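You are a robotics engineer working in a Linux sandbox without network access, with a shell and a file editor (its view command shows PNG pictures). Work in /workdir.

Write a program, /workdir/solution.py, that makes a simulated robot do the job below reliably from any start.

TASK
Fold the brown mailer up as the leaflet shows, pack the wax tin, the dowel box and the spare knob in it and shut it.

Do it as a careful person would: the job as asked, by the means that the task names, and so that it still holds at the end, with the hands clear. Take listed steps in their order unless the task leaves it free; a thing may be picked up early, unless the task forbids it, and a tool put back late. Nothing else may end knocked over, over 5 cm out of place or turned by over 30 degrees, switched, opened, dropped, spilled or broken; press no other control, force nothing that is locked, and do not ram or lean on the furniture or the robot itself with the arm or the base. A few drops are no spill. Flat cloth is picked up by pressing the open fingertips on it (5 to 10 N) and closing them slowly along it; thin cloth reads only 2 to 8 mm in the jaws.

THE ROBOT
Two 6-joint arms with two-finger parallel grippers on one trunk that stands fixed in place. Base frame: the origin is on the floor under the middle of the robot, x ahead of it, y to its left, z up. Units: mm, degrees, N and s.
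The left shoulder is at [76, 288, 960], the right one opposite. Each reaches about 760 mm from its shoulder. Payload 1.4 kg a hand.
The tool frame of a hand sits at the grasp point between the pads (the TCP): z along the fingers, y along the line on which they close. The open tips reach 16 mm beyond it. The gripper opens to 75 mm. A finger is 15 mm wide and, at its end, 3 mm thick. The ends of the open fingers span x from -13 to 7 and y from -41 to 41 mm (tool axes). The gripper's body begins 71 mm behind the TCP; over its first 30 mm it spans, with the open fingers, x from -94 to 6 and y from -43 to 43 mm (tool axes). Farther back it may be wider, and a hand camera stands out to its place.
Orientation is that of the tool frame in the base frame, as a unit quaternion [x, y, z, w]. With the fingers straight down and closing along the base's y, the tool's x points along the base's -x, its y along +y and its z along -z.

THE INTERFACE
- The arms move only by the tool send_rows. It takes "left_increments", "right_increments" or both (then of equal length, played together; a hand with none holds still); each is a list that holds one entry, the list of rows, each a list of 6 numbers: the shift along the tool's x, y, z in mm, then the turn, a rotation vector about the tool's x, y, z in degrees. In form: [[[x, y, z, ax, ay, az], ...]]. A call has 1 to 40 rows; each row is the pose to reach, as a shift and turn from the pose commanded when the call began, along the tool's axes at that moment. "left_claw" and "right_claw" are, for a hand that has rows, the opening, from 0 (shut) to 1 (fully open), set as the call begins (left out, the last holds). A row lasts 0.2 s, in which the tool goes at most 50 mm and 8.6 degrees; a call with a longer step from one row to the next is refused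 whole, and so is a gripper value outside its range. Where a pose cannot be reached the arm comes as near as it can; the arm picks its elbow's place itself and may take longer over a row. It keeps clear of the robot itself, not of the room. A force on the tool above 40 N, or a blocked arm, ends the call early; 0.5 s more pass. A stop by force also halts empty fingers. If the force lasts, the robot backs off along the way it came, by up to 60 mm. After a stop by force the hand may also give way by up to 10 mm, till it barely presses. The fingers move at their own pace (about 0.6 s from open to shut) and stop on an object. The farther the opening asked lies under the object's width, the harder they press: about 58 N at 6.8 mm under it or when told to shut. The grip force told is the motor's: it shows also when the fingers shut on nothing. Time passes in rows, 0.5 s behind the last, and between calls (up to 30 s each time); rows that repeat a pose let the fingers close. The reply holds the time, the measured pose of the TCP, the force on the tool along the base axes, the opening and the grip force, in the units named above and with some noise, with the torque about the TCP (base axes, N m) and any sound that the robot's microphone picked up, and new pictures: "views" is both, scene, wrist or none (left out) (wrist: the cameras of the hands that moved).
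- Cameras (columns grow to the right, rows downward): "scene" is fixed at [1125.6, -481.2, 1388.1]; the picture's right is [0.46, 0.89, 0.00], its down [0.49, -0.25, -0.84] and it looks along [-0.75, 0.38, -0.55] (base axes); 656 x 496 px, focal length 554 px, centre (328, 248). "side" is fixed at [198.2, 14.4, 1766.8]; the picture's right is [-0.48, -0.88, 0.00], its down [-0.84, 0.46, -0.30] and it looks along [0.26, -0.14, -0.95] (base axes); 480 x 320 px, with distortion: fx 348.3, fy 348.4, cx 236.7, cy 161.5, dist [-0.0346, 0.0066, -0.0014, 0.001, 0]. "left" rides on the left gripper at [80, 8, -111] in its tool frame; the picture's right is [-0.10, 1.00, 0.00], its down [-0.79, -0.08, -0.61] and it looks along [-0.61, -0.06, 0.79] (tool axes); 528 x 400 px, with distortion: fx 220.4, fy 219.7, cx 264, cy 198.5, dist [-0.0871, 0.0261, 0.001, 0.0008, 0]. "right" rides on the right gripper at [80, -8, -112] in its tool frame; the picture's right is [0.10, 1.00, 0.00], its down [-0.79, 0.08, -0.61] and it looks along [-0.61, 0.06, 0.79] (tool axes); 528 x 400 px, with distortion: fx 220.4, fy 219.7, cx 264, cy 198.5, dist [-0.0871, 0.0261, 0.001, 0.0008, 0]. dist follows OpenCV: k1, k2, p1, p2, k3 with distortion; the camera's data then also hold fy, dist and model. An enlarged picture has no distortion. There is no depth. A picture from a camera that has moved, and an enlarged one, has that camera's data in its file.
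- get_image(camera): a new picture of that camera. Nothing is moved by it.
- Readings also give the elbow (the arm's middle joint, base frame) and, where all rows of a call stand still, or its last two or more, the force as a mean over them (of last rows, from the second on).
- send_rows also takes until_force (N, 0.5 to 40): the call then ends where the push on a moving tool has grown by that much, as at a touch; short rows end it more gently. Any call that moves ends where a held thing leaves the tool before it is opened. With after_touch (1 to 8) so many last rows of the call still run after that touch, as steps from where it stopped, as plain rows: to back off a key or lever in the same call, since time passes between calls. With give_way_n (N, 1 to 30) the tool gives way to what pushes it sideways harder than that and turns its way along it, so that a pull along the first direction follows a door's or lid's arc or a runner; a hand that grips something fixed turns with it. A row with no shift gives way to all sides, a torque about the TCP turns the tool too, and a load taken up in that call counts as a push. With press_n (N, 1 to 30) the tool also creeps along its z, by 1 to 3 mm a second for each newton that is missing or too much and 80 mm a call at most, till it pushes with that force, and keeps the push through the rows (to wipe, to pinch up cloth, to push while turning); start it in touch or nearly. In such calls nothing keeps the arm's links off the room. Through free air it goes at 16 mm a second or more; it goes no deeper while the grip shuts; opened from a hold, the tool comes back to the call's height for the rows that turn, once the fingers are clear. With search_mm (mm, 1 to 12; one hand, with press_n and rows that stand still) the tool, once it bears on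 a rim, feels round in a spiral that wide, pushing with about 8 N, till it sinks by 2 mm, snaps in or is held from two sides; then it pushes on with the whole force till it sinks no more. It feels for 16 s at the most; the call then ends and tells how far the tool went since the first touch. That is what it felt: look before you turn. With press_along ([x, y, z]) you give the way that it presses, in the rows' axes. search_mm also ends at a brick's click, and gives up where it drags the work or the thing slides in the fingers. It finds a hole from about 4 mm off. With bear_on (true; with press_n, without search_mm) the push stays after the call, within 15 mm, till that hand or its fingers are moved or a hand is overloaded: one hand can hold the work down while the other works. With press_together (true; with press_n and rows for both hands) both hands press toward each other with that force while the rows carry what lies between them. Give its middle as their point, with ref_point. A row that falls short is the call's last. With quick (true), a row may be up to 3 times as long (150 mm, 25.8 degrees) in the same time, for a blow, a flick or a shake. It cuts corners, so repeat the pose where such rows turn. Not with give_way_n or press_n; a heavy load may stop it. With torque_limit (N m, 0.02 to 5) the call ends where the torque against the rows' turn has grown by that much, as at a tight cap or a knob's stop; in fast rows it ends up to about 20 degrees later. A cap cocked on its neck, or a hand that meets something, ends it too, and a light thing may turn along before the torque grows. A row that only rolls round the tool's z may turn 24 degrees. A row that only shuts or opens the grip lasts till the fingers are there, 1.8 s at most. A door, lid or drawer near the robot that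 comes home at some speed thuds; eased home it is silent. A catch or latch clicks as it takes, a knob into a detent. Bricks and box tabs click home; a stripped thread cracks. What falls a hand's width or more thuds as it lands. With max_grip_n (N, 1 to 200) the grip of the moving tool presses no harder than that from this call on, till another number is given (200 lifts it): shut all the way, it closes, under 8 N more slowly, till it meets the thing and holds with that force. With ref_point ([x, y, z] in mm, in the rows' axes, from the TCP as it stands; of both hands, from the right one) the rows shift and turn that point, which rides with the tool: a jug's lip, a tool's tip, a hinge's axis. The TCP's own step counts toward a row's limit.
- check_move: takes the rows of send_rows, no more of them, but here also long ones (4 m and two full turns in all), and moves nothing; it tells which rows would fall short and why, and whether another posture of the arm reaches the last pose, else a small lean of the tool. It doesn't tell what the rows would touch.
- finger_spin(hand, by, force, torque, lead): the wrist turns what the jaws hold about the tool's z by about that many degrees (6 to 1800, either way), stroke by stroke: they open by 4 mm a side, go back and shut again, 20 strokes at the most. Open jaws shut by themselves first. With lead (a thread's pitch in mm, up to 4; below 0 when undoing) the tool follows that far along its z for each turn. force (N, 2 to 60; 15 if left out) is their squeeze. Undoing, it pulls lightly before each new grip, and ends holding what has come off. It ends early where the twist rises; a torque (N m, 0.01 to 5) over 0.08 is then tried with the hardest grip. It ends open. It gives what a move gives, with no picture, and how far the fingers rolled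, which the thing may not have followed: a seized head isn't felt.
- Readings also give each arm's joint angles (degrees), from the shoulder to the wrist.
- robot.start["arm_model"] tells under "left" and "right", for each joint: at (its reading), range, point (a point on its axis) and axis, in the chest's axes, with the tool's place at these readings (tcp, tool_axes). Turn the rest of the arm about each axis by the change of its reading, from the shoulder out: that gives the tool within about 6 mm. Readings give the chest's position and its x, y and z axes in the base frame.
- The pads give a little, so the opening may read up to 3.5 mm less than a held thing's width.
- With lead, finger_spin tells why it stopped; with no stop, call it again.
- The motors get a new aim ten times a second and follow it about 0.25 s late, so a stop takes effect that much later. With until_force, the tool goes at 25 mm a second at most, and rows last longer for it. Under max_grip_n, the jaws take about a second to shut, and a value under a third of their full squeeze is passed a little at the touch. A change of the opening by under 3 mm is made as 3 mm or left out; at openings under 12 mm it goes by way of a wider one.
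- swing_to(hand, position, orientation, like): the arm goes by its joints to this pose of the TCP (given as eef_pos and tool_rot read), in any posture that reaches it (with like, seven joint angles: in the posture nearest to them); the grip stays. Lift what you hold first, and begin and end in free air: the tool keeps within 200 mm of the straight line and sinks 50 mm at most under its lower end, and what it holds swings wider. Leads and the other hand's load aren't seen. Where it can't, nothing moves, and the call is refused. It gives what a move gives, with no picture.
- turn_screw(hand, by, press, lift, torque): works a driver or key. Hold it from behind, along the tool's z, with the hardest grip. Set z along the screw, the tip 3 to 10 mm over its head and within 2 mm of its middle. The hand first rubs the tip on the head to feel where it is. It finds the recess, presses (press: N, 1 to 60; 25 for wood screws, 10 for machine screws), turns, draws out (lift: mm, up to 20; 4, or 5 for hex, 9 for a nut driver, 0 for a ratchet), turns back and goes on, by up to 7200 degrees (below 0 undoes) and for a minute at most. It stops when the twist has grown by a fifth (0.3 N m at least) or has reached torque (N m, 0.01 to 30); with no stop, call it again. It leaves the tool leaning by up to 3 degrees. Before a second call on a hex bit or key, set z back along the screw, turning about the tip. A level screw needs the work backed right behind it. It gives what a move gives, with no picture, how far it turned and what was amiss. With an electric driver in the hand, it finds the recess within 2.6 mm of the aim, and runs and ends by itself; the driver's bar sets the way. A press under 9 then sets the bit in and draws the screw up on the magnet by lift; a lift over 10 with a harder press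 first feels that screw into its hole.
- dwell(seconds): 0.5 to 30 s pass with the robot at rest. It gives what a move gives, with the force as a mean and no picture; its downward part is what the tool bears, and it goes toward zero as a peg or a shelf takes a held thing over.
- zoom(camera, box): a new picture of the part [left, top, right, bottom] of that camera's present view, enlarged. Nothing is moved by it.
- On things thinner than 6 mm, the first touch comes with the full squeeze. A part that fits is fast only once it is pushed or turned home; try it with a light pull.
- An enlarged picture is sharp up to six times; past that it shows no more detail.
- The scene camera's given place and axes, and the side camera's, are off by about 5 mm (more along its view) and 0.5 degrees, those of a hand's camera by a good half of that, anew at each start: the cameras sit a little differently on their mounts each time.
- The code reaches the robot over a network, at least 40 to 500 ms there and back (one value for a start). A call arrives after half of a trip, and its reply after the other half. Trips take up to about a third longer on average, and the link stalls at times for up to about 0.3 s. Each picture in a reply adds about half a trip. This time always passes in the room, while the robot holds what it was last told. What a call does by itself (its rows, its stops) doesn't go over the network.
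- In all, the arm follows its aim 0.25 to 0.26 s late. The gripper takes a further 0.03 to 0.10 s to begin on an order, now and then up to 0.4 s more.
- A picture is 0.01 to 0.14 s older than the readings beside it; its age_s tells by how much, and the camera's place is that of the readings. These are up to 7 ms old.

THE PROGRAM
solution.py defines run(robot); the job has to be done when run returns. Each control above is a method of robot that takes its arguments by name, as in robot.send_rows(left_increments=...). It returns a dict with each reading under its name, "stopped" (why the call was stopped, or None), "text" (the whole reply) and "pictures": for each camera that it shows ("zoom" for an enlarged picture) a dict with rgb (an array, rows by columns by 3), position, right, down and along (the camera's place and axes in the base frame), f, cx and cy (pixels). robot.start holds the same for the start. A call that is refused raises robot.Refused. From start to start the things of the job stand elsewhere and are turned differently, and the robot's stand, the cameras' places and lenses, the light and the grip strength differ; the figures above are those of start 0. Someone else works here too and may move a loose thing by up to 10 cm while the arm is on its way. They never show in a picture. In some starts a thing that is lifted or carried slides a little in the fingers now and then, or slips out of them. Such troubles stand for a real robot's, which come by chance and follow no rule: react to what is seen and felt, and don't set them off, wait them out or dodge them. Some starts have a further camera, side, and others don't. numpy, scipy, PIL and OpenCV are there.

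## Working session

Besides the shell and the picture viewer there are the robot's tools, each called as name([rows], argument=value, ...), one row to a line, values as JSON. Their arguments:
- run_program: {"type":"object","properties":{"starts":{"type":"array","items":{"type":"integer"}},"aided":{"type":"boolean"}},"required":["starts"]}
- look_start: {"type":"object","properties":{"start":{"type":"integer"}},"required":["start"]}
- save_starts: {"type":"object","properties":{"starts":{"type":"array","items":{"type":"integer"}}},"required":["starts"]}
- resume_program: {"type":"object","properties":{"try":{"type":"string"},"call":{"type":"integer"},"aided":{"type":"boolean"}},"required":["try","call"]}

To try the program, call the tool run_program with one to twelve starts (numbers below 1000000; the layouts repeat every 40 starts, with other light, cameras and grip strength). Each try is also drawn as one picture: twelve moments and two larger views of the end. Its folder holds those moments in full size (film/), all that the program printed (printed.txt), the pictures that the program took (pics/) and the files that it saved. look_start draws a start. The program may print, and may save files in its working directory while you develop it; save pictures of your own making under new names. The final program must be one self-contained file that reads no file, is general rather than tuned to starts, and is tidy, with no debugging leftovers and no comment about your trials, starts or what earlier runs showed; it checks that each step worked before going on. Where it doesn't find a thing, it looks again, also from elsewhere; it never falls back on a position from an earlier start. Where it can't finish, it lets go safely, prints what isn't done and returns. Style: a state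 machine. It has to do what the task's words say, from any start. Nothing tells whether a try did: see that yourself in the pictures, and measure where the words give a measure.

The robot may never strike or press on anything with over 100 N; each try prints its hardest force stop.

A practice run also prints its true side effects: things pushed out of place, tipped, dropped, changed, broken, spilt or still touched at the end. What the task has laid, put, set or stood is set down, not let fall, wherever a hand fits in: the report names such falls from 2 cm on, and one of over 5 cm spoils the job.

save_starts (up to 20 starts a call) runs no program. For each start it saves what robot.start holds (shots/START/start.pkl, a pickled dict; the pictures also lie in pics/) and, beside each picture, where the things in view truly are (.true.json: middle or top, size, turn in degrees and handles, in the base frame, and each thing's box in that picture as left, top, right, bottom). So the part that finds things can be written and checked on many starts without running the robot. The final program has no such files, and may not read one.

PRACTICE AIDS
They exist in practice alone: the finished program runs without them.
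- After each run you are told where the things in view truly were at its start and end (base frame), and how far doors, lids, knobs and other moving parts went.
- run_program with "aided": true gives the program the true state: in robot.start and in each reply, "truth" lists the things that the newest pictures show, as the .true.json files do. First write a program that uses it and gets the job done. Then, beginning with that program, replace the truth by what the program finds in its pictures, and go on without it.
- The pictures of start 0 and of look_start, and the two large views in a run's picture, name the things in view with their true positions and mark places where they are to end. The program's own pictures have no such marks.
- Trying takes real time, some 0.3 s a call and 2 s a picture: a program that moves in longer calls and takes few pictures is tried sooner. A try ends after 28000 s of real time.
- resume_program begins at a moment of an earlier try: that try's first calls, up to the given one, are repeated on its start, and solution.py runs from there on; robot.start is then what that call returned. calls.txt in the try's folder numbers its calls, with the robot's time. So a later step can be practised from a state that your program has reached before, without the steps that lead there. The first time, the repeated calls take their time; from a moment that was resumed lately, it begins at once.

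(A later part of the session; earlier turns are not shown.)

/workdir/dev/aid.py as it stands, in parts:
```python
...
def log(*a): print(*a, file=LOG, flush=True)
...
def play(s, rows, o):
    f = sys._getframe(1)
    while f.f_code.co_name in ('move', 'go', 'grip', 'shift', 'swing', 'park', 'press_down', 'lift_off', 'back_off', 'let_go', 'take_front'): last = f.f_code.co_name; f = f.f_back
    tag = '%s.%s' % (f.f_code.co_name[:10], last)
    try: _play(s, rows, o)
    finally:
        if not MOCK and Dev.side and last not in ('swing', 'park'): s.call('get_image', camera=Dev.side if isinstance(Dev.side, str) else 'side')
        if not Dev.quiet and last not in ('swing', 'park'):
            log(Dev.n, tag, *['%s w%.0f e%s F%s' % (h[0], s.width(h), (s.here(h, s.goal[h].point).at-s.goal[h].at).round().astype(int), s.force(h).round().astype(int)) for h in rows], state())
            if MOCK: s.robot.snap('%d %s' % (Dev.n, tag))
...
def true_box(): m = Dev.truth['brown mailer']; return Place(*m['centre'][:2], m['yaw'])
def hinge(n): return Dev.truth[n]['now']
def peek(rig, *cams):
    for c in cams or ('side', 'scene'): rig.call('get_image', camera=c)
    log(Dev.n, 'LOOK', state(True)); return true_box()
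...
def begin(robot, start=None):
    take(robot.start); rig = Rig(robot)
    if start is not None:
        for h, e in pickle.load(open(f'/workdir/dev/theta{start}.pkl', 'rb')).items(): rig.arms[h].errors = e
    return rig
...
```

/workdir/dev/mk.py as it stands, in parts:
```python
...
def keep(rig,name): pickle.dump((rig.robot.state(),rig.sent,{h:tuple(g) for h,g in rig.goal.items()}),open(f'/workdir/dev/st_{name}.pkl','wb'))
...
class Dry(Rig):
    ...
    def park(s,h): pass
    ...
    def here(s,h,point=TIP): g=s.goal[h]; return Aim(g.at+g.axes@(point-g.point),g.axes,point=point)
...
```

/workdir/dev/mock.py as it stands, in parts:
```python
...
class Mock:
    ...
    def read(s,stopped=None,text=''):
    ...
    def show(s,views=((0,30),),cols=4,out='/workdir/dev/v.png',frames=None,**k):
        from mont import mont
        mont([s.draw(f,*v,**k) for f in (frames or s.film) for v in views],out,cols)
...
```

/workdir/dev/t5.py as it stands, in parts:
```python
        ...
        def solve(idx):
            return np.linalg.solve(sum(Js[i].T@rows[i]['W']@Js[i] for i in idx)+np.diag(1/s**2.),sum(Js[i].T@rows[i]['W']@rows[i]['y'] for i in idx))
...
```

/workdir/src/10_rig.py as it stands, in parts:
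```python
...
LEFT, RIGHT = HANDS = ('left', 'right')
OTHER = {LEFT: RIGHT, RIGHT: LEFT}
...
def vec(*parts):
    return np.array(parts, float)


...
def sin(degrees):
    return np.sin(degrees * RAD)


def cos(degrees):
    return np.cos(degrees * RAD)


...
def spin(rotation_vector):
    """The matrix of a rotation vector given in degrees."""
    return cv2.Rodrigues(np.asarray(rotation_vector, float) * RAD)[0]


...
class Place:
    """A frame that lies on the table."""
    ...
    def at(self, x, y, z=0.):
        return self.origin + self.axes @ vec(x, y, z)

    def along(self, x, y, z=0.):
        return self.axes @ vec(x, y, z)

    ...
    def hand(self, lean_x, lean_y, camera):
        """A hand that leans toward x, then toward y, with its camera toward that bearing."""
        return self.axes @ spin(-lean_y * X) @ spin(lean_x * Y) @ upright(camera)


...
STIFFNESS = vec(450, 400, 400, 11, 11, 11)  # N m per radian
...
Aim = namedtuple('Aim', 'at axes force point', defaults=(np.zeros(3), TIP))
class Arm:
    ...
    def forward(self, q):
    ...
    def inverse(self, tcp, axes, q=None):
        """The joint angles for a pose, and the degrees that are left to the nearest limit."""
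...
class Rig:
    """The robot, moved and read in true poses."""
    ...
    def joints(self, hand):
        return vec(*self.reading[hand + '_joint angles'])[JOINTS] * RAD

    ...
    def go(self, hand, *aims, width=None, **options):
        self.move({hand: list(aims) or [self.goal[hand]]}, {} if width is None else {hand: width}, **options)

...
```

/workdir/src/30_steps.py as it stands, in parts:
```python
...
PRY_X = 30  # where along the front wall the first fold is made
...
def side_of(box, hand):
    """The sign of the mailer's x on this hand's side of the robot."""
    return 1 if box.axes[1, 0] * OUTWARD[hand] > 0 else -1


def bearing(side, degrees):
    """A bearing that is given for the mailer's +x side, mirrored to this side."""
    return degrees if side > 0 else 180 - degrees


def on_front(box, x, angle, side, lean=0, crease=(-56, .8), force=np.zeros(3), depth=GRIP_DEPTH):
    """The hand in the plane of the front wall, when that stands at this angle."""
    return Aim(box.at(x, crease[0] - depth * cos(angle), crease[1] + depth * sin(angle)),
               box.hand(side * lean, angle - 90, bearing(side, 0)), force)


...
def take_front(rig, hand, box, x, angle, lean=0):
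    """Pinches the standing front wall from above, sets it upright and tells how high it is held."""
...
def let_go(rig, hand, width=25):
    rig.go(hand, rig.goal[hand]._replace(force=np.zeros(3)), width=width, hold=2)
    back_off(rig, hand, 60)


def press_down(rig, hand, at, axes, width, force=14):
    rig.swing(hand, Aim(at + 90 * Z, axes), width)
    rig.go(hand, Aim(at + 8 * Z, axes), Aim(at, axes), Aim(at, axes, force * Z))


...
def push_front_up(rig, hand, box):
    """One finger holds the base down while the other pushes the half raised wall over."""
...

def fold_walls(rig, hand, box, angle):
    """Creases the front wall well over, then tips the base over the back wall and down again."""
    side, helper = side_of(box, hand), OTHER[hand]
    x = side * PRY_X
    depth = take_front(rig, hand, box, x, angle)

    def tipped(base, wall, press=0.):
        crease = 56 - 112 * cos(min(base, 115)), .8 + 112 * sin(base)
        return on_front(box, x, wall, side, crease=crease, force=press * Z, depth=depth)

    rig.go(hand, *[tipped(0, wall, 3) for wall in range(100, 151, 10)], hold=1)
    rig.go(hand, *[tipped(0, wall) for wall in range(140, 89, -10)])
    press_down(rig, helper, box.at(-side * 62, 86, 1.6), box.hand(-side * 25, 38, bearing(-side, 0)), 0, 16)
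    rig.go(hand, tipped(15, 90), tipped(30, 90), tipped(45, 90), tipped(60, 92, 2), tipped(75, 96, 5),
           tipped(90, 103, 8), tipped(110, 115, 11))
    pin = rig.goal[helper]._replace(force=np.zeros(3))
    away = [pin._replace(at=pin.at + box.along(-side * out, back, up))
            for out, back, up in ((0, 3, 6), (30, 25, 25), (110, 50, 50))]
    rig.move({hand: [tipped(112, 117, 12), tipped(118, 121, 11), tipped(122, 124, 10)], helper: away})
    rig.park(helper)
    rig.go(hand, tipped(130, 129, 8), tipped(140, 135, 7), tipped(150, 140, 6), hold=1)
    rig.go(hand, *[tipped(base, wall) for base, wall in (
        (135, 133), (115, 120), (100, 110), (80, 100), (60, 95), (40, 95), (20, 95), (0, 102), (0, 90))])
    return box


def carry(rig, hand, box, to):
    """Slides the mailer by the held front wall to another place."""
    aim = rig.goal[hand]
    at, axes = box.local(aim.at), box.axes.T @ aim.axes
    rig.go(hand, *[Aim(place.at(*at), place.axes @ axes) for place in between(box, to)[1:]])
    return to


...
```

```bash
cd /workdir; cat dev/mock.py; cat dev/mk.py dev/m1.py dev/m2.py dev/t8.py dev/last.sh
```

```text
"""Local physics mock-up (dev only) with the robot's API."""
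import numpy as np, mujoco, pickle, cv2
from scipy.spatial.transform import Rotation as Ro
from scipy.spatial import ConvexHull
_src=open('/workdir/dev/lib0.py').read().replace("LOG=open('log.txt','w')",''); _g={}; exec(_src,_g); Kin,V,rot,unit=_g['Kin'],_g['V'],_g['rot'],_g['unit']
def arc(cx,cy,r,a0,a1,n=4): return [(cx+r*np.cos(a),cy+r*np.sin(a)) for a in np.radians(np.linspace(a0,a1,n))]
def rect(x0,x1,y0,y1): return [(x0,y0),(x1,y0),(x1,y1),(x0,y1)]
def sym(p): return p+[(-x,y) for x,y in p[::-1]]
PAN={'base':(None,None,None,rect(-95.7,95.7,-56,56),0),
 'front wall':('base',(0,-56),(-1,0),rect(-93.4,93.4,-109.3,-56),187),
 'back wall':('base',(0,56),(1,0),rect(-93.4,93.4,56,110.1),187),
 'lid':('back wall',(0,110.1),(1,0),rect(-87.4,87.4,110.1,219.6),175),
 'tuck flap':('lid',(0,219.6),(1,0),sym([(83.3,219.6)]+arc(61.3,247.2,22,0,90)),167)}
for n,s in (('right',1),('left',-1)):
    f=lambda P: [(s*x,y) for x,y in P]; ax=(0,-s)
    ear=[(93.4,57.7),(143,57.7),(145.5,60.5),(145.5,92),(120,106),(93.4,108.5)]
    PAN[n+' front ear']=('front wall',(s*93.4,-83),ax,f([(x,-y) for x,y in ear]),51)
    PAN[n+' back ear']=('back wall',(s*93.4,83),ax,f(ear),51)
    PAN[n+' lid wing']=('lid',(s*87.4,165),ax,f([(87.4,216),(133.4,200),(133.4,165),(130,152),(122,139),(112,125.5),(100,115.5),(87.4,111)]),104)
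    PAN[n+' outer wall']=('base',(s*95.7,0),ax,f(rect(95.7,149.8,-56,56)),112)
    PAN[n+' wall top']=(n+' outer wall',(s*149.8,0),ax,f(rect(149.8,154.6,-54,54)),110)
    PAN[n+' inner wall']=(n+' wall top',(s*154.6,0),ax,f([(154.6,-53.5),(207.7,-51),(207.7,51),(154.6,53.5)]),107)
def fmt(a,k=1e-3): return ' '.join('%.6g'%(v*k) for v in np.ravel(a))
class Refused(Exception): pass
class Mock:
    Refused=Refused
    def __init__(s,pose=(350,0,-90),edge=200,bend={},items={},lo=-100,hi=178,stiff=1.,mu=.55):
        st=pickle.load(open('/workdir/shots/9/start.pkl','rb')); s.am=st['arm_model']
        s.kin={h:Kin(s.am[h],V(0,0,960)) for h in ('left','right')}
        meshes=[]; s.shape={}
        def mesh(name,pts,rgb,extra=''):
            meshes.append(f'<mesh name="{name}" vertex="{fmt(pts)}"/>'); s.shape[name]=(np.array(pts,float),rgb)
            return f'<geom name="{name}" type="mesh" mesh="{name}" {extra}/>'
        def box(x0,x1,y0,y1,z0,z1): return [(x,y,z) for x in (x0,x1) for y in (y0,y1) for z in (z0,z1)]
        def cyl(a,b,r):
            a,b=np.array(a,float),np.array(b,float); d=unit(b-a); u=unit(np.cross(d,[.3,.5,.8])); v=np.cross(d,u)
            return [c+r*(u*np.cos(t)+v*np.sin(t)) for c in (a,b) for t in np.arange(10)*np.pi/5]
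        def panel(n):
            par,o,ax,poly,L=PAN[n]; id=n.replace(' ','_'); area=ConvexHull(poly).volume
            g=mesh(id,[(x,y,z) for x,y in poly for z in (-.8,.8)],(90,140,190),f'mass="{area*4.5e-7+1e-4}" friction="{mu}" contype="1" conaffinity="15" solref="0.004 1"')
            j='<freejoint name="box"/>' if par is None else f'<joint name="{id}" pos="{fmt((*o,0))}" axis="{ax[0]} {ax[1]} 0" range="{lo} {hi}" stiffness="{stiff*L*1e-3}" damping="{L*1.5e-5}" armature="2e-5" solreflimit="0.004 1"/>'
            pos=f'pos="{fmt((pose[0],pose[1],740.8))}" euler="0 0 {pose[2]}"' if par is None else ''
            return f'<body name="{id}" {pos}>{j}{g}'+''.join(panel(c) for c in PAN if PAN[c][0]==n)+'</body>'
        arms='';act='';eq=''
        for h,ct,ca in (('left',2,13),('right',4,11)):
            K=s.kin[h]; T=lambda P: np.array(P,float)@K.R.T+K.tcp; c=f'contype="{ct}" conaffinity="{ca}" mass="0" friction="0.7" solref="0.004 1"'; col=(70,70,70) if h=='left' else (100,80,70)
            P=K.pt; W=T([(-44,0,-166)])[0]; x=''
            geo=['',mesh(h+'1',cyl(P[1],P[2],36),(200,200,200),c),mesh(h+'2',cyl(P[2],P[3],34),(200,200,200),c),
                 mesh(h+'3',cyl(P[3]-34*K.ax[3],P[3]+34*K.ax[3],34),col,c)+mesh(h+'3b',cyl(P[4],P[4]-K.ax[5]*0+ (P[3]-P[4])*.5,32),col,c),
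                 mesh(h+'4',cyl(W+K.ax[4]*60,W-K.ax[4]*30,30),col,c),
                 mesh(h+'body',T(box(-94,6,-43,43,-101,-71)),col,c)+mesh(h+'rail',T(box(-80,-10,-43,43,-71,-62)),col,c)+mesh(h+'cyl',T(cyl((-44,0,-101),(-44,0,-170),29)),col,c)
                 +mesh(h+'stalk',T(box(-20,80,-6,6,-128,-116)),col,c)+mesh(h+'cam',T(box(74,104,-20,20,-136,-104)),col,c)]
            for sg,fn in ((1,'a'),(-1,'b')):
                def sec(z,x0,t): return [(x,sg*y,z) for x in (x0,6) for y in (0,t)]
                cf=c.replace('solref="0.004 1"','solref="0.006 1"')
                geo[5]+=f'<body gravcomp="1"><inertial pos="{fmt(K.tcp)}" mass="0.05" diaginertia="1e-4 1e-4 1e-4"/><joint name="{h}{fn}" type="slide" axis="{fmt(sg*K.R[:,1],1)}" range="0 0.0375" damping="20" armature="0.1"/>'\
                  +mesh(h+fn+'0',T(sec(16,-6,2.5)+sec(-15,-33,7)),col,cf)+mesh(h+fn+'1',T(sec(-15,-33,7)+sec(-42,-62,17)+sec(-60,-62,22)),col,cf.replace('0.7','0.5'))+'</body>'
            for k in range(6):
                m=(.5,1.2,1,.4,.3,.6)[k]; cm=(P[0],(P[1]+P[2])/2,(P[2]+P[3])/2,P[3],P[4],T([(-44,0,-100)])[0])[k]
                x+=f'<body gravcomp="1"><inertial pos="{fmt(cm)}" mass="{m}" diaginertia="0.002 0.002 0.002"/><joint name="{h}{k}" pos="{fmt(P[k])}" axis="{fmt(K.ax[k],1)}" armature="{.05 if k<3 else .003}" damping="{(30,30,25,.7,.7,.5)[k]}" frictionloss="{.4 if k<3 else .02}"/>'+geo[k]
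                act+=f'<position name="{h}{k}" joint="{h}{k}" kp="{_g["KP"][k]}"/>'
            arms+=x+'</body>'*6
            act+=f'<position name="{h}g" joint="{h}a" kp="34000" forcelimited="true" forcerange="-116 116"/>'; eq+=f'<joint joint1="{h}a" joint2="{h}b" solref="0.003 1"/>'
        it=''
        for n,(x,y,yaw) in items.items():
            pts={'wax tin':cyl((0,0,-10),(0,0,10),26),'dowel box':box(-30,30,-19,19,-10,10),'spare knob':cyl((0,0,-11),(0,0,11),17)}[n]
            it+=f'<body name="{n}" pos="{fmt((x,y,751.5))}" euler="0 0 {yaw}"><freejoint/>'+mesh(n,pts,(80,200,80),'mass="0.03" friction="0.5" contype="1" conaffinity="15"')+'</body>'
        beam=mesh('beam',box(-60,120,-480,480,830,885),(40,40,40),'contype="8" conaffinity="0"')
        card=panel('base')
        xml=f'''<mujoco><option timestep="0.001" integrator="implicitfast" cone="elliptic" impratio="10"><flag multiccd="enable"/></option><default><geom solimp="0.95 0.99 0.001"/></default><asset>{"".join(meshes)}</asset><worldbody>
        <geom name="table" type="box" pos="{fmt((edge+500,0,715))}" size="0.5 0.8 0.025" friction="{mu}" contype="8" conaffinity="0" solref="0.004 1"/>{beam}{card}{arms}{it}</worldbody><actuator>{act}</actuator><equality>{eq}</equality></mujoco>'''
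        m=s.m=mujoco.MjModel.from_xml_string(xml); d=s.d=mujoco.MjData(m); s.edge=edge; s.items=list(items)
        s.hn=[n for n in PAN if n!='base']; s.hq=np.array([m.joint(n.replace(' ','_')).qposadr[0] for n in s.hn]); s.peak=np.zeros((3,len(s.hn)))
        for n,a in bend.items(): i=s.hn.index(n); d.qpos[s.hq[i]]=np.radians(a); s.peak[0,i]=a/.58+10.3; s.peak[2,i]=a
        s.jq={h:np.array([m.joint(h+str(k)).qposadr[0] for k in range(6)]) for h in s.kin}; s.ac={h:np.array([m.actuator(h+str(k)).id for k in range(6)]) for h in s.kin}
        s.cmd={};s.aim={};s.claw={};s.gw={}
        for h,y in (('left',480),('right',-480)):
            p,R=V(260,y,914),np.diag([-1.,1,-1]); q=s.kin[h].ik(p,R)[0]; s.cmd[h]=(p,R); s.aim[h]=q
            d.qpos[s.jq[h]]=d.ctrl[s.ac[h]]=q-s.kin[h].at; s.claw[h]=s.gw[h]=.0375
            for f in 'ab': d.qpos[m.joint(h+f).qposadr[0]]=.0375
        s.warn=set(); s.film=[]; s.run(.3); s.start=s.read(); s.start['arm_model']=s.am; s.every=None
    def q(s,h): return s.d.qpos[s.jq[h]]+s.kin[h].at
    def wrench(s,h):
        J=s.kin[h].fk(s.q(h))[2].copy(); J[:3]/=1000
        return np.linalg.solve(J.T,s.d.qfrc_constraint[[s.m.joint(h+str(k)).dofadr[0] for k in range(6)]])
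    def run(s,T,to={}):
        m,d=s.m,s.d; n=int(round(T/.005)); a0={h:s.aim[h].copy() for h in to}
        for i in range(n):
            for h in to: d.ctrl[s.ac[h]]=a0[h]+(to[h]-a0[h])*(i+1)/n-s.kin[h].at
            for h in s.kin:
                s.gw[h]+=np.clip(s.claw[h]-s.gw[h],-.0003,.0003); d.ctrl[m.actuator(h+'g').id]=s.gw[h]
            a=np.degrees(d.qpos[s.hq]); s.peak[0]=np.maximum(s.peak[0],a); s.peak[1]=np.maximum(s.peak[1],-a); cap=np.maximum(0,.58*s.peak[:2]-6)
            s.peak[2]=np.clip(np.clip(s.peak[2],a-13,a+13),np.where(cap[1]>0,-cap[1],.39*cap[0]),cap[0]); m.qpos_spring[s.hq]=np.radians(s.peak[2])
            mujoco.mj_step(m,d,5)
        s.aim.update(to)
            a,b=sorted((m.geom(c.geom1).name,m.geom(c.geom2).name))
            rob=[x for x in (a,b) if x.startswith(('left','right')) and '_' not in x]
            if rob and not(len(rob)==1 and rob[0][-2:] in('a0','b0')): s.warn.add(a+'|'+b)
        if getattr(s,'every',None) and d.time-s.tl>=s.every: s.snap('%.1f'%d.time); s.tl=d.time
    def read(s,stopped=None,text=''):
        d=s.d; r=dict(stopped=stopped,text=text,clock=d.time,pictures={}); r['chest position']=[0,0,960]
        for h,K in s.kin.items():
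            q=s.q(h); p,R=K.fk(q)[:2]; w=s.wrench(h)
            r.update({h+'_eef_pos':list(p),h+'_tool_rot':list(Ro.from_matrix(R).as_quat()),h+'_force':list(w[:3]),h+'_moment':list(w[3:]),h+'_joint angles':list(np.degrees(np.insert(q,2,0))),
              h+'_gripper_width':round(2000*d.qpos[s.m.joint(h+'a').qposadr[0]],1),h+'_grip_force':round(-d.actuator_force[s.m.actuator(h+'g').id]/2,1)})
        b=d.body('base'); R=b.xmat.reshape(3,3)
        r['truth']=[dict(name='brown mailer',centre=list(b.xpos*1000),yaw=np.degrees(np.arctan2(R[1,0],R[0,0])),tilt=np.degrees(np.arccos(min(1,R[2,2]))),R=R.copy())]+[dict(name='brown mailer '+n,now=np.degrees(d.qpos[i])) for n,i in zip(s.hn,s.hq)]
        for n in s.items: b=d.body(n); r['truth'].append(dict(name=n,centre=list(b.xpos*1000),yaw=np.degrees(np.arctan2(b.xmat[3],b.xmat[0]))))
        if s.warn: r['text']+='\ntouch '+' '.join(sorted(s.warn)); s.warn=set()
        return r
    def send_rows(s,**k):
        hs=[h for h in s.kin if h+'_increments' in k]; c0=dict(s.cmd); text=''
        for h in hs:
            if k.get(h+'_claw') is not None: s.claw[h]=k[h+'_claw']*.0375
            if 'max_grip_n' in k: s.m.actuator_forcerange[s.m.actuator(h+'g').id]=(-2*min(58,k['max_grip_n']),116)
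        for i in range(len(k[hs[0]+'_increments'][0])):
            to={}
            for h in hs:
                row=np.array(k[h+'_increments'][0][i]); p,R=c0[h]; P=(p+R@row[:3],R@Ro.from_rotvec(row[3:],degrees=True).as_matrix())
                if np.linalg.norm(P[0]-s.cmd[h][0])>50.01 or np.degrees(Ro.from_matrix(P[1].T@s.cmd[h][1]).magnitude())>8.61: raise Refused('row steps too far')
                q,mg=s.kin[h].ik(*P,s.aim[h])
                if mg<0: return s.read(None,f'{h} hand out of reach {np.degrees(q).round()} {mg:.0f}')
                to[h]=q; s.cmd[h]=P
            s.run(.2,to)
            for h in hs:
                if np.linalg.norm(s.wrench(h)[:3])>40:
                    for g in hs: s.cmd[g]=s.kin[g].fk(s.q(g))[:2]
                    s.run(.5,{g:s.q(g) for g in hs}); return s.read('force')
        s.run(.4); return s.read()
    def swing_to(s,hand,position,orientation,like=None):
        P=(np.array(position),Ro.from_quat(orientation).as_matrix()); q,mg=s.kin[hand].ik(*P)
        if mg<0: raise Refused(f'no way {np.degrees(q).round()}')
        q0=s.aim[hand].copy()
        for i in range(6): s.run(.2,{hand:q0+(q-q0)*(i+1)/6})
        s.cmd[hand]=P; s.run(.4); return s.read()
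    def dwell(s,seconds): s.run(min(seconds,1)); return s.read()
    def get_image(s,camera): return s.read()
    def state(s): return pickle.dumps((s.d.qpos.copy(),s.d.ctrl.copy(),s.peak,s.cmd,s.aim,s.claw,s.gw,s.m.actuator_forcerange.copy()))
    def restore(s,b):
        s.d.qpos[:],s.d.ctrl[:],s.peak,s.cmd,s.aim,s.claw,s.gw,s.m.actuator_forcerange[:]=pickle.loads(b); s.d.qvel[:]=0; s.run(.05); s.start=dict(s.read(),arm_model=s.am)
    def snap(s,tag=''):
        d=s.d; s.film.append((tag,{n:(d.body(s.m.geom(n).bodyid[0]).xpos*1000,d.body(s.m.geom(n).bodyid[0]).xmat.reshape(3,3).copy()) for n in s.shape}))
    def draw(s,fr,az,el,W=420,H=330,scale=.95):
        tag,poses=fr; c,B=poses['base']; yaw=np.degrees(np.arctan2(B[1,0],B[0,0])); Rz=rot([0,0,1],yaw+az)
        right=Rz@V(1,0,0); fw=Rz@rot([1,0,0],-el)@V(0,1,0); up=np.cross(right,fw); c=V(c[0],c[1],815)
        img=np.full((H,W,3),235,np.uint8); zb=np.full((H,W),1e9,np.float32); L=unit(-fw+up*.6+right*.3)
        if not hasattr(s,'hull'): s.hull={n:ConvexHull(p) for n,(p,_) in s.shape.items()}
        for n,(pts,col) in s.shape.items():
            if n=='beam' or n[-1] in '12' and n[-2] not in 'ab': continue
            hd=[h for h in ('left','right') if n.startswith(h) and '_' not in n]
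            if hd and np.linalg.norm((poses[hd[0]+'body'][1]@s.shape[hd[0]+'body'][0].mean(0)+poses[hd[0]+'body'][0]-c)[:2])>370: continue
            p,R=poses[n]; P=pts@R.T+p-c; uv=np.c_[W/2+P@right*scale,H/2-P@up*scale]; z=P@fw; hu=s.hull[n]
            for t,e in zip(hu.simplices,hu.equations):
                N=R@e[:3]
                if N@fw>-1e-3: continue
                x0,y0=np.maximum(np.floor(uv[t].min(0)),0).astype(int); x1,y1=np.minimum(np.ceil(uv[t].max(0))+1,(W,H)).astype(int)
                if x1<=x0 or y1<=y0: continue
                mk=np.zeros((y1-y0,x1-x0),np.uint8); cv2.fillConvexPoly(mk,np.round((uv[t]-(x0,y0))*16).astype(np.int32),1,shift=4)
                gx,gy=np.meshgrid(np.arange(x0,x1),np.arange(y0,y1))
                zz=np.clip(z[t[0]]-((gx-uv[t[0],0])*(N@right)-(gy-uv[t[0],1])*(N@up))/scale/(N@fw),z[t].min(),z[t].max())
                ok=(mk>0)&(zz<zb[y0:y1,x0:x1]); zb[y0:y1,x0:x1][ok]=zz[ok]
                k=(.55+.6*max(0,N@L))*(1 if n not in [x.replace(' ','_') for x in PAN] else 1-.1*(list(s.shape).index(n)%3))
                img[y0:y1,x0:x1][ok]=np.clip(np.array(col)*k,0,255)
        g=np.minimum(zb,2000); edge=(np.abs(cv2.Laplacian(g,cv2.CV_32F))>6); img[edge]=img[edge]//2
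        cv2.putText(img,str(tag),(3,12),0,.45,(0,0,200),1); return img
    def show(s,views=((0,30),),cols=4,out='/workdir/dev/v.png',frames=None,**k):
        from mont import mont
        mont([s.draw(f,*v,**k) for f in (frames or s.film) for v in views],out,cols)
def lib(robot):
    import sys
    g={}; exec(_src.replace('file=LOG,','')+open('/workdir/dev/lib1.py').read(),g)
    g['Cal'].save=lambda s:None; g['Cal'].zoom=lambda s,*a:None
    def begin(robot,start=None):
        r=g['Cal'](robot); r.th={h:np.zeros(24) for h in r.kin}; return r
    g['begin']=begin; return g
"""from mk import * : mock + sources + overlay; stage(name, f) runs f from the saved previous stage"""
import sys,glob,pickle; sys.path.insert(0,'/workdir/dev')
from mock import Mock
exec(compile(''.join(open(f).read() for f in sorted(glob.glob('/workdir/src/*.py'))+['/workdir/dev/aid.py']),'all','exec'))
def keep(rig,name): pickle.dump((rig.robot.state(),rig.sent,{h:tuple(g) for h,g in rig.goal.items()}),open(f'/workdir/dev/st_{name}.pkl','wb'))
def load(name,**k):
    robot=Mock(**k); b,sent,goal=pickle.load(open(f'/workdir/dev/st_{name}.pkl','rb')); robot.restore(b); rig=begin(robot); rig.sent=sent; rig.goal={h:Aim(*g) for h,g in goal.items()}; state(); return rig
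class Dry(Rig):
    """collects aims only"""
    def __init__(s):
        st=pickle.load(open('/workdir/shots/9/start.pkl','rb')); s.arms={h:Arm(st['arm_model'][h],vec(0,0,960)) for h in HANDS}; s.goal={}; s.aims={h:[] for h in HANDS}
    def move(s,ways,widths={},**k):
        for h,w in ways.items(): s.aims[h]+=w; s.goal[h]=w[-1]
    def swing(s,h,a,w=0): s.move({h:[a]})
    def park(s,h): pass
    def width(s,h): return 60
    def here(s,h,point=TIP): g=s.goal[h]; return Aim(g.at+g.axes@(point-g.point),g.axes,point=point)
def margins(f,box):
    d=Dry(); f(d,box); out=[]
    for h in HANDS:
        m=[(d.reaches(h,[a]),i) for i,a in enumerate(d.aims[h])] or [(99,0)]; out.append('%3.0f@%-2d'%min(m))
    return ' '.join(out)
from mk import *
robot=Mock((410,110,100),edge=160,bend={'front wall':23}); rig=begin(robot)
try:
    push_front_up(rig,LEFT,true_box()); box=peek(rig)
    box=fold_walls(rig,LEFT,box,hinge('front wall')); log(box.origin); peek(rig)
    box=carry(rig,LEFT,box,Place(330,30,-125)); let_go(rig,LEFT); rig.park(LEFT); box=peek(rig)
    take_front(rig,RIGHT,box,45,hinge('front wall')); box=carry(rig,RIGHT,box,Place(385,0,-90)); let_go(rig,RIGHT); peek(rig); keep(rig,'walls')
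finally: robot.show(((60,20),),4,frames=[f for f in robot.film if 'fold_w' in f[0]][8:16])
from mk import *
robot=Mock((410,110,100),edge=160,bend={'front wall':67}); rig=begin(robot); Dev.quiet=True
_b=back_off
import mk
def bo(*a,**k):
    _b(*a,**k)
_p=Rig.park
def pk(s,h):
    _p(s,h); robot.every=.2; robot.tl=0
    _r=robot.snap
    def sn(tag): r=robot.read(); _r(tag); take(r); print(tag,state(),np.round(r['left_force']))
    robot.snap=sn
Rig.park=pk
try: box=fold_walls(rig,LEFT,true_box(),67)
finally: robot.show(((90,5),),4,frames=robot.film[0:16:2],scale=.8)
from mk import *
def f(d,box): push_front_up(d,LEFT,box); fold_walls(d,LEFT,box,70)
for yaw in (90,105,120,135):
    print('yaw',yaw)
    for y in (60,120,180,240): print('%4d'%y,' | '.join(margins(f,Place(c,y,yaw)) for c in (340,370,400,430)))
#!/bin/bash
cd /workdir; d=$(ls -d runs/* | sort -V | tail -1); echo $d; cat $d/log.txt; python3 dev/mont.py  dev/v.png ${1:-3} ${2:-0.7} $(ls $d/pics/*${3:-zoom}.png 2>/dev/null| grep -v /000) 2>/dev/null
```

View /workdir/start0/pics/000_scene.png

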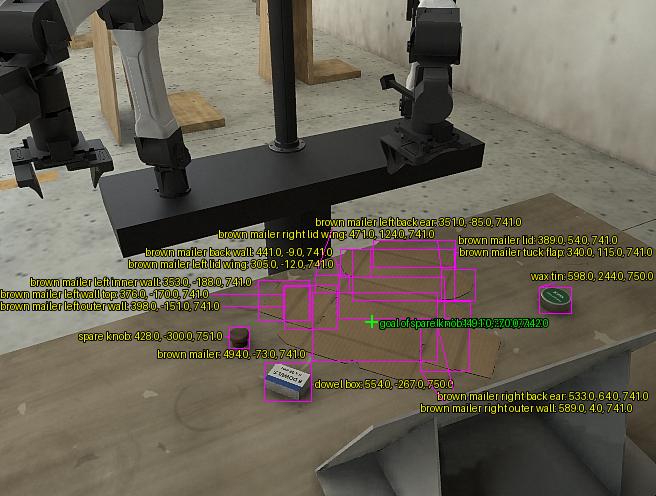

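```bash
cd /workdir; python3 - <<'E'
import re
s=open('src/30_steps.py').read()
a=s.index('def fold_walls'); b=s.index('def carry')
s=s[:a]+'''def fold_walls(rig, hand, box, angle):
    """Creases the front wall well over, then tips the base over the back wall and down again."""
    side, helper = side_of(box, hand), OTHER[hand]
    x = side * PRY_X
    depth = take_front(rig, hand, box, x, angle)

    def tipped(base, wall, press=0.):
        crease = 56 - 112 * cos(base), .8 + 112 * sin(base)
        return on_front(box, x, wall, side, crease=crease, depth=depth,
                        force=press * box.along(0, -cos(base), sin(base)))

    rig.go(hand, *[tipped(0, wall)._replace(force=3 * Z) for wall in range(100, 151, 10)], hold=1)
    rig.go(hand, *[tipped(0, wall) for wall in range(140, 89, -10)])
    press_down(rig, helper, box.at(-side * 68, 200, 1.6), box.hand(-side * 40, 0, bearing(-side, 90)), 0, 20)
    rig.go(hand, tipped(15, 90, 1), tipped(30, 90, 2), tipped(45, 90, 3), tipped(60, 92, 3), tipped(75, 96, 3),
           tipped(90, 103, 3))
    rig.go(hand, tipped(105, 112, 3), tipped(120, 122, 3), tipped(135, 132, 2), tipped(147, 140, 2), hold=1)
    rig.go(hand, tipped(135, 132), tipped(120, 122), tipped(105, 112), tipped(90, 103))
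    pin = rig.goal[helper]
    rig.go(helper, pin._replace(force=np.zeros(3)), Aim(pin.at + box.along(-side * 90, 0, 50), pin.axes))
    rig.park(helper)
    rig.go(hand, *[tipped(base, wall) for base, wall in ((75, 96), (60, 95), (40, 95), (20, 95), (0, 102), (0, 90))])
    return box


'''+s[b:]
open('src/30_steps.py','w').write(s)
E
cd dev; cat > m1.py <<'E'
from mk import *
robot=Mock((410,110,100),edge=160,bend={'front wall':23}); rig=begin(robot)
try:
    push_front_up(rig,LEFT,true_box()); box=peek(rig)
    box=fold_walls(rig,LEFT,box,hinge('front wall')); log(box.origin); peek(rig)
    box=carry(rig,LEFT,box,Place(330,30,-125)); let_go(rig,LEFT); rig.park(LEFT); box=peek(rig)
    take_front(rig,RIGHT,box,45,hinge('front wall')); box=carry(rig,RIGHT,box,Place(385,0,-90)); let_go(rig,RIGHT); peek(rig); keep(rig,'walls')
finally: robot.show(((60,20),),3,frames=[f for f in robot.film if 'fold_w' in f[0]][5:11])
E
time python3 m1.py 2>&1 | tail -32
```

```text
1 push_front.press_down l w75 e[0 0 0] F[-4  2 -1] 410,109,740,100 fw=22
2 push_front.press_down l w75 e[-1 -1  0] F[ 2  0 22] 409,109,740,100
3 push_front.grip l w65 e[-3 -1  0] F[ 2  0 22] 409,110,740,99 fw=25
4 push_front.go l w44 e[-1 -2 -3] F[ 3  0 17] 399,106,740,100 fw=55
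   text  touch front_wall|lefta1 front_wall|leftb1
5 push_front.go l w1 e[-20  -4 -13] F[-1 -2 16] 403,107,740,99 fw=123
   text  touch front_wall|lefta1 front_wall|leftb1
6 push_front.go l w1 e[-1 -1  0] F[-3  1  1] 399,105,741,100 fw=89
7 push_front.go l w45 e[0 0 0] F[-1  0 -1] 394,104,740,99 fw=67
8 push_front.lift_off l w45 e[0 0 0] F[ 0  0 -1] 394,104,740,99
10 LOOK 394,104,740,99 fw=67
11 fold_walls.take_front l w45 e[0 0 0] F[ 0  0 -1] 394,104,740,99
12 fold_walls.take_front l w50 e[0 0 0] F[0 0 1] 394,104,740,99
13 fold_walls.take_front l w1 e[-7  0  2] F[ 0 -1  2] 400,107,740,100 fw=88
14 fold_walls.take_front l w1 e[ 6  3 -1] F[3 1 5] 400,107,740,100 fw=91
15 fold_walls.go l w1 e[ 0 -1  0] F[2 0 6] 393,103,740,99 fw=150 rfe=-10 lfe=-10
16 fold_walls.go l w1 e[ 0 -1  0] F[-2  1  0] 394,104,741,99 fw=90 rfe=-0 lfe=-0
17 fold_walls.press_down r w0 e[0 0 0] F[-1 -2  1] 394,104,741,99
   text force touch beam|rightcam
18 fold_walls.press_down r w0 e[0 0 0] F[ 2  0 -2] 394,104,741,99
Traceback (most recent call last):
  File "/workdir/dev/m1.py", line 5, in <module>
    box=fold_walls(rig,LEFT,box,hinge('front wall')); log(box.origin); peek(rig)
  File "all", line 423, in fold_walls
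  File "all", line 342, in press_down
  File "all", line 282, in go
  File "all", line 255, in move
  File "all", line 532, in play
  File "all", line 279, in play
mk.Trouble: a move was stopped (force)
real	0m6.565s
user	0m6.606s
sys	0m0.078s
```

```bash
cd /workdir; python3 - <<'E'
s=open('dev/mock.py').read()
s=s.replace("""        if getattr(s,'every',None)""","""        if not hasattr(s,'pairs'):
            gl=lambda h:[m.geom(n).id for n in s.shape if n.startswith(h) and '_' not in n and n[len(h):]!='1']
            s.pairs=[(a,b) for a in gl('left') for b in gl('right')]+[(a,m.geom('beam').id) for a in gl('left')+gl('right')]; s.near=(99,'')
        for a,b in s.pairs:
            if np.linalg.norm(d.geom_xpos[a]-d.geom_xpos[b])<m.geom_rbound[a]+m.geom_rbound[b]+.025:
                g=1000*mujoco.mj_geomDistance(m,d,a,b,.025,None)
                if g<24 and g!=0: s.near=min(s.near,(g,m.geom(a).name+'|'+m.geom(b).name))
        if getattr(s,'every',None)""")
s=s.replace("""        return r
    def send_rows""","""        if s.near[0]<24: r['text']+='\\nnear %.0f %s'%s.near; s.near=(99,'')
        return r
    def send_rows""")
open('dev/mock.py','w').write(s)
s=open('src/30_steps.py').read()
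a=s.index('def fold_walls'); b=s.index('def carry')
s=s[:a]+'''def fold_walls(rig, hand, box, angle):
    """Creases the front wall well over, then tips the base over the back wall and down again."""
    side, helper = side_of(box, hand), OTHER[hand]
    x = side * PRY_X
    depth = take_front(rig, hand, box, x, angle)

    def tipped(base, wall, press=0.):
        crease = 56 - 112 * cos(base), .8 + 112 * sin(base)
        return on_front(box, x, wall, side, crease=crease, depth=depth,
                        force=press * box.along(0, -cos(base), sin(base)))

    rig.go(hand, *[tipped(0, wall)._replace(force=3 * Z) for wall in range(100, 151, 10)], hold=1)
    rig.go(hand, *[tipped(0, wall) for wall in range(140, 89, -10)])
    press_down(rig, helper, box.at(-side * 72, 94, 1.6), box.hand(-side * 38, 25, bearing(-side, 0)), 0, 16)
    rig.go(hand, tipped(15, 90), tipped(30, 90), tipped(45, 90, 1), tipped(60, 90, 3), tipped(75, 90, 5),
           tipped(90, 93, 8), tipped(103, 100, 11))
    pin = rig.goal[helper]._replace(force=np.zeros(3))
    rig.go(helper, *[pin._replace(at=pin.at + box.along(-side * out, back, up))
                     for out, back, up in ((0, 0, 0), (10, 5, 20), (130, 30, 60))])
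    rig.park(helper)
    rig.go(hand, tipped(115, 112, 10), tipped(125, 122, 6), tipped(135, 131, 3), tipped(147, 140, 0), hold=1)
    rig.go(hand, tipped(135, 132), tipped(120, 122), tipped(105, 112), tipped(90, 103))
    rig.go(hand, *[tipped(base, wall) for base, wall in ((75, 96), (60, 95), (40, 95), (20, 95), (0, 102), (0, 90))])
    return box


'''+s[b:]
open('src/30_steps.py','w').write(s)
E
cd dev; time python3 m1.py 2>&1 | tail -n +16
```

```text
15 fold_walls.go l w1 e[ 0 -1  0] F[2 0 6] 393,103,740,99 fw=150 rfe=-10 lfe=-10
16 fold_walls.go l w1 e[ 0 -1  0] F[-2  1  0] 394,104,741,99 fw=90 rfe=-0 lfe=-0
17 fold_walls.press_down r w0 e[0 0 0] F[-1 -2  1] 394,104,741,99
18 fold_walls.press_down r w-0 e[2 2 4] F[-5 -6 27] 396,105,741,99
19 fold_walls.go l w1 e[11  2 -1] F[3 1 1] 332,95,796,100 fw=6 bw=97
20 fold_walls.go r w0 e[0 0 0] F[ 1  3 -2] 295,79,798,100 fw=36 bw=59 lid=5
   text  near 4 leftbody|beam
22 fold_walls.go l w2 e[26 -1 42] F[ 6 -5 14] 266,77,796,99 fw=73 bw=83 lid=-0
   text  touch front_wall|lefta1 front_wall|leftb1 near 10 leftbody|beam
23 fold_walls.go l w1 e[0 0 0] F[-2  1 -1] 306,88,811,99 fw=49 bw=45 lid=-3
   text  touch front_wall|lefta1
24 fold_walls.go l w1 e[1 0 0] F[-3  1  1] 395,104,743,99 fw=88
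[394.4 105.  740. ]
26 LOOK 395,104,743,99 fw=88 bw=46 lid=-3
   text  touch front_wall|lefta1 front_wall|leftb1
27 carry.go l w0 e[0 0 0] F[-1  2  0] 330,29,743,-125
28 <module>.let_go l w25 e[0 0 0] F[0 0 0] 330,29,740,-125 fw=81
29 <module>.let_go l w25 e[0 0 0] F[ 0  0 -1] 330,29,740,-125
32 LOOK 330,29,740,-125 fw=81 bw=46 lid=-3
33 <module>.take_front r w-0 e[0 0 0] F[-1 -3  0] 330,29,740,-125
34 <module>.take_front r w50 e[0 0 0] F[0 0 1] 330,29,740,-125
35 <module>.take_front r w1 e[ 0 -1  0] F[0 0 1] 325,32,740,-125 fw=90
36 <module>.take_front r w1 e[-4  2 -1] F[-1  1  8] 325,32,740,-125 fw=91
37 carry.go r w1 e[-1  0  0] F[0 2 0] 384,0,741,-90
38 <module>.let_go r w25 e[0 0 0] F[0 0 0] 385,0,740,-89 fw=81
39 <module>.let_go r w25 e[0 0 0] F[ 0  0 -1] 385,0,740,-89
41 LOOK 385,0,740,-89 fw=81 bw=46 lid=-3
real	0m11.363s
user	0m11.486s
sys	0m0.060s
```

```bash
cd /workdir/dev; cat > m2.py <<'E'
from mk import *
robot=Mock((410,110,100),edge=160,bend={'front wall':67}); rig=begin(robot)
_p=Rig.play
def pl(s,rows,o):
    try:_p(s,rows,o)
    finally:
        d=robot.d; b=d.body('front_wall'); R=b.xmat.reshape(3,3); tip=s.here(LEFT).at
        arm=s.arms[LEFT]; q=s.joints(LEFT); qc=arm.inverse(*s.sent[LEFT],q)[0]; J=arm.forward(q)[2].copy(); J[:3]/=1000
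        print('      tip in wall',R.T@(tip-b.xpos*1000),'defl force',np.linalg.solve(J.T,STIFFNESS*(q-qc)))
Rig.play=pl
try: box=fold_walls(rig,LEFT,true_box(),67)
finally: robot.show(((90,5),),3,frames=robot.film[7:10],scale=.8)
E
python3 m2.py 2>&1 | head -28
```

```text
      tip in wall [ 390.4 -145.4  190.2] defl force [-0. -0. -0.  0.  0.  0.]
Traceback (most recent call last):
  File "/workdir/dev/m2.py", line 11, in <module>
    try: box=fold_walls(rig,LEFT,true_box(),67)
             ~~~~~~~~~~^^^^^^^^^^^^^^^^^^^^^^^^
  File "all", line 414, in fold_walls
  File "all", line 326, in take_front
  File "all", line 226, in swing
  File "all", line 282, in go
  File "all", line 255, in move
  File "/workdir/dev/m2.py", line 5, in pl
    try:_p(s,rows,o)
        ~~^^^^^^^^^^
  File "all", line 532, in play
UnboundLocalError: cannot access local variable 'last' where it is not associated with a value

During handling of the above exception, another exception occurred:

Traceback (most recent call last):
  File "/workdir/dev/m2.py", line 12, in <module>
    finally: robot.show(((90,5),),3,frames=robot.film[7:10],scale=.8)
             ~~~~~~~~~~^^^^^^^^^^^^^^^^^^^^^^^^^^^^^^^^^^^^^^^^^^^^^^
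  File "/workdir/dev/mock.py", line 177, in show
    mont([s.draw(f,*v,**k) for f in (frames or s.film) for v in views],out,cols)
    ~~~~^^^^^^^^^^^^^^^^^^^^^^^^^^^^^^^^^^^^^^^^^^^^^^^^^^^^^^^^^^^^^^^^^^^^^^^^
  File "/workdir/dev/mont.py", line 5, in mont
    h=max(i.shape[0] for i in ims); w=max(i.shape[1] for i in ims)
ValueError: max() iterable argument is empty
```

```bash
cd /workdir/dev; sed -i "s/    f = sys._getframe(1)$/    f = sys._getframe(1); last = ''/" aid.py; sed -i "s/in ('move', 'go',/in ('pl', 'move', 'go',/" aid.py; python3 m2.py 2>&1 | head -28
```

```text
1 fold_walls.take_front l w75 e[0 0 0] F[-4  2 -1] 409,109,740,100 fw=67
      tip in wall [  29.9 -158.8   28.9] defl force [-4.9  2.9 -0.9 -0.6 -1.2 -0.2]
2 fold_walls.take_front l w50 e[0 0 0] F[0 0 1] 409,109,740,100
      tip in wall [ 30.  -85.6  -2.5] defl force [ 0.3 -0.   0.8 -0.   0.1  0. ]
3 fold_walls.take_front l w1 e[-7  0  2] F[ 1 -1  3] 415,112,740,100 fw=88
      tip in wall [ 30.2 -83.2  -0.1] defl force [-1.  -0.7  2.9 -0.   0.1 -0. ]
4 fold_walls.take_front l w1 e[ 5  3 -1] F[3 1 6] 415,112,740,100 fw=91
      tip in wall [ 30.1 -82.8  -0.1] defl force [3.3 1.2 5.7 0.1 0.5 0.1]
5 fold_walls.go l w1 e[ 1 -1  0] F[0 0 4] 409,109,740,99 fw=150 rfe=-10 lfe=-10
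      tip in wall [ 30.2 -82.1   0. ] defl force [ 1.2  0.2  4.5 -0.1  0.4  0. ]
6 fold_walls.go l w1 e[ 0 -1  0] F[-3  1  0] 410,109,741,99 fw=90 rfe=0 lfe=0
      tip in wall [ 30.1 -81.8  -0.1] defl force [-3.9  1.2  0.4 -0.4 -0.9 -0.2]
7 fold_walls.press_down r w-0 e[0 0 0] F[-1 -2  1] 409,109,741,99
      tip in wall [ 30.2 -81.1  -0.1] defl force [ 0.1  0.1  0.1 -0.   0.   0. ]
8 fold_walls.press_down r w-0 e[2 2 4] F[-5 -6 27] 412,110,741,99
      tip in wall [ 30.1 -80.9  -0.1] defl force [ 0.4  0.1  0.  -0.   0.  -0.1]
9 fold_walls.go l w1 e[11  2 -1] F[3 0 1] 348,100,796,100 fw=6 bw=97
      tip in wall [ 29.4 -80.1   0. ] defl force [3.2 2.3 1.4 0.2 0.2 0.2]
10 fold_walls.go r w0 e[0 0 0] F[ 1  2 -2] 310,84,798,100 fw=36 bw=59 lid=5
      tip in wall [ 28.6 -79.5  -0.1] defl force [ 0.1  0.4  0.1 -0.1 -0.  -0. ]
      tip in wall [ 28.6 -79.5  -0.1] defl force [ 0.1  0.1 -0.1 -0.   0.   0. ]
   text  near 14 leftcam|beam
12 fold_walls.go l w2 e[26 -1 42] F[ 3 -2 15] 282,82,796,99 fw=72 bw=85 lid=-0
      tip in wall [ 29.7 -78.7   0.7] defl force [ 3.2 -2.4 15.4 -0.3 -0.3 -0.1]
   text  touch front_wall|lefta1 front_wall|leftb1
13 fold_walls.go l w1 e[0 0 0] F[-3  1 -1] 322,92,811,99 fw=49 bw=46 lid=-2
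      tip in wall [ 30.2 -78.7  -0.1] defl force [-3.   1.3 -0.9 -0.3 -0.7 -0.2]
   text  touch front_wall|lefta1 front_wall|leftb1
```

```bash
cd /workdir; python3 - <<'E'
s=open('src/30_steps.py').read()
s=s.replace("""        crease = 56 - 112 * cos(base), .8 + 112 * sin(base)
""","""        crease = 56 - 112 * cos(min(base, 130)), .8 + 112 * sin(base)
""")
s=s.replace("""           tipped(90, 93, 8), tipped(103, 100, 11))
""","""           tipped(90, 93, 8), tipped(103, 100, 11))
    for _ in range(2):
        depth += (rig.here(hand).at - rig.goal[hand].at)[2]
        rig.go(hand, tipped(107, 102, 12))
""")
s=s.replace("tipped(115, 112, 10), tipped(125, 122, 6), tipped(135, 131, 3), tipped(147, 140, 0)","tipped(117, 112, 10), tipped(127, 120, 6), tipped(137, 125, 4), tipped(147, 128, 2)")
s=s.replace("tipped(135, 132), tipped(120, 122)","tipped(135, 125), tipped(120, 120)")
open('src/30_steps.py','w').write(s)
E
cd dev; time python3 m1.py 2>&1 | tail -n +18 | head -20
```

```text
17 fold_walls.press_down r w0 e[0 0 0] F[-1 -2  1] 394,104,741,99
18 fold_walls.press_down r w-0 e[2 2 4] F[-5 -6 27] 396,105,741,99
19 fold_walls.go l w1 e[11  2 -1] F[3 1 1] 332,95,796,100 fw=6 bw=97
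20 fold_walls.go l w1 e[13  2  1] F[2 1 2] 330,94,796,100 bw=100
21 fold_walls.go l w1 e[12  2  0] F[1 3 1] 329,94,796,100
22 fold_walls.go r w0 e[0 0 0] F[ 1  3 -2] 298,79,798,99 fw=36 bw=63 lid=5
   text  touch front_wall|lefta1
   text  touch front_wall|lefta1 front_wall|leftb1
24 fold_walls.go l w2 e[32 -1 34] F[ 6  0 14] 281,80,792,99 fw=76 bw=68 lid=-0
   text  touch front_wall|lefta1 front_wall|leftb1
25 fold_walls.go l w1 e[0 0 0] F[-3  1 -1] 305,90,811,100 fw=49 bw=46 lid=-4
26 fold_walls.go l w1 e[1 0 0] F[-3  1  1] 395,105,743,99 fw=88 bw=47
[394.4 105.  740. ]
28 LOOK 395,105,743,99 fw=88 bw=47 lid=-3
   text  touch front_wall|lefta1 front_wall|leftb1
29 carry.go l w1 e[0 0 0] F[2 0 0] 329,28,743,-125
30 <module>.let_go l w25 e[0 0 0] F[0 0 0] 329,28,740,-125 fw=81
31 <module>.let_go l w25 e[0 0 0] F[ 0  0 -1] 329,28,740,-125
34 LOOK 329,28,740,-125 fw=81 bw=47 lid=-3
35 <module>.take_front r w0 e[0 0 0] F[-1 -3  0] 329,28,740,-125
real	0m11.161s
user	0m11.308s
sys	0m0.055s
```

```bash
cd /workdir; python3 - <<'E'
s=open('src/30_steps.py').read()
s=s.replace("def tipped(base, wall, press=0.):","def tipped(base, wall, press=0., spring=0.):")
s=s.replace("force=press * box.along(0, -cos(base), sin(base)))","force=box.axes @ spin(-base * X) @ vec(0, -press, -spring))")
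s=s.replace("""    rig.go(hand, tipped(15, 90), tipped(30, 90), tipped(45, 90, 1), tipped(60, 90, 3), tipped(75, 90, 5),
           tipped(90, 93, 8), tipped(103, 100, 11))
    for _ in range(2):
        depth += (rig.here(hand).at - rig.goal[hand].at)[2]
        rig.go(hand, tipped(107, 102, 12))
""","""    rig.go(hand, tipped(15, 90, 0, 1), tipped(30, 90, 0, 1), tipped(45, 90, 1, 2), tipped(60, 90, 3, 2),
           tipped(75, 90, 5, 2), tipped(90, 93, 8, 2.5), tipped(103, 100, 11, 3))
    for _ in range(2):
        depth -= (rig.here(hand).at - rig.goal[hand].at) @ rig.goal[hand].axes[:, 2]
        rig.go(hand, tipped(107, 102, 12, 3))
""")
s=s.replace("tipped(117, 112, 10), tipped(127, 120, 6), tipped(137, 125, 4), tipped(147, 128, 2)","tipped(117, 112, 10, 3), tipped(127, 120, 6, 3), tipped(137, 125, 4, 3), tipped(147, 128, 2, 3)")
open('src/30_steps.py','w').write(s)
E
cd dev; time python3 m1.py 2>&1 | tail -n +18 | head -16
```

```text
17 fold_walls.press_down r w0 e[0 0 0] F[-1 -2  1] 394,104,741,99
18 fold_walls.press_down r w-0 e[2 2 4] F[-5 -6 27] 396,105,741,99
19 fold_walls.go l w1 e[ 0  1 -3] F[4 0 2] 327,94,795,100 fw=-3 bw=103
   text  touch front_wall|lefta1 front_wall|leftb1
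20 fold_walls.go l w1 e[ 1  1 -1] F[0 1 8] 323,93,794,100 bw=106
   text  touch front_wall|lefta1 front_wall|leftb1
21 fold_walls.go l w1 e[1 1 0] F[-1  2 10] 323,93,794,100
   text  touch front_wall|lefta1 front_wall|leftb1
22 fold_walls.go r w0 e[0 0 0] F[ 1  3 -2] 323,93,794,100
   text  touch front_wall|lefta1 front_wall|leftb1
   text  touch front_wall|lefta1 front_wall|leftb1 near 23 leftbody|beam
24 fold_walls.go l w1 e[-2  0  0] F[-2  0  7] 307,90,773,100 fw=-17 bw=144
   text  touch front_wall|lefta1 front_wall|leftb1
25 fold_walls.go l w1 e[0 0 0] F[-2  1  0] 344,96,803,99 fw=5 bw=90 lid=8
   text  touch front_wall|lefta1 front_wall|leftb1
26 fold_walls.go l w1 e[0 0 0] F[-3  1  0] 394,105,744,99 fw=87 bw=76 lid=1
real	0m11.469s
user	0m11.579s
sys	0m0.060s
```

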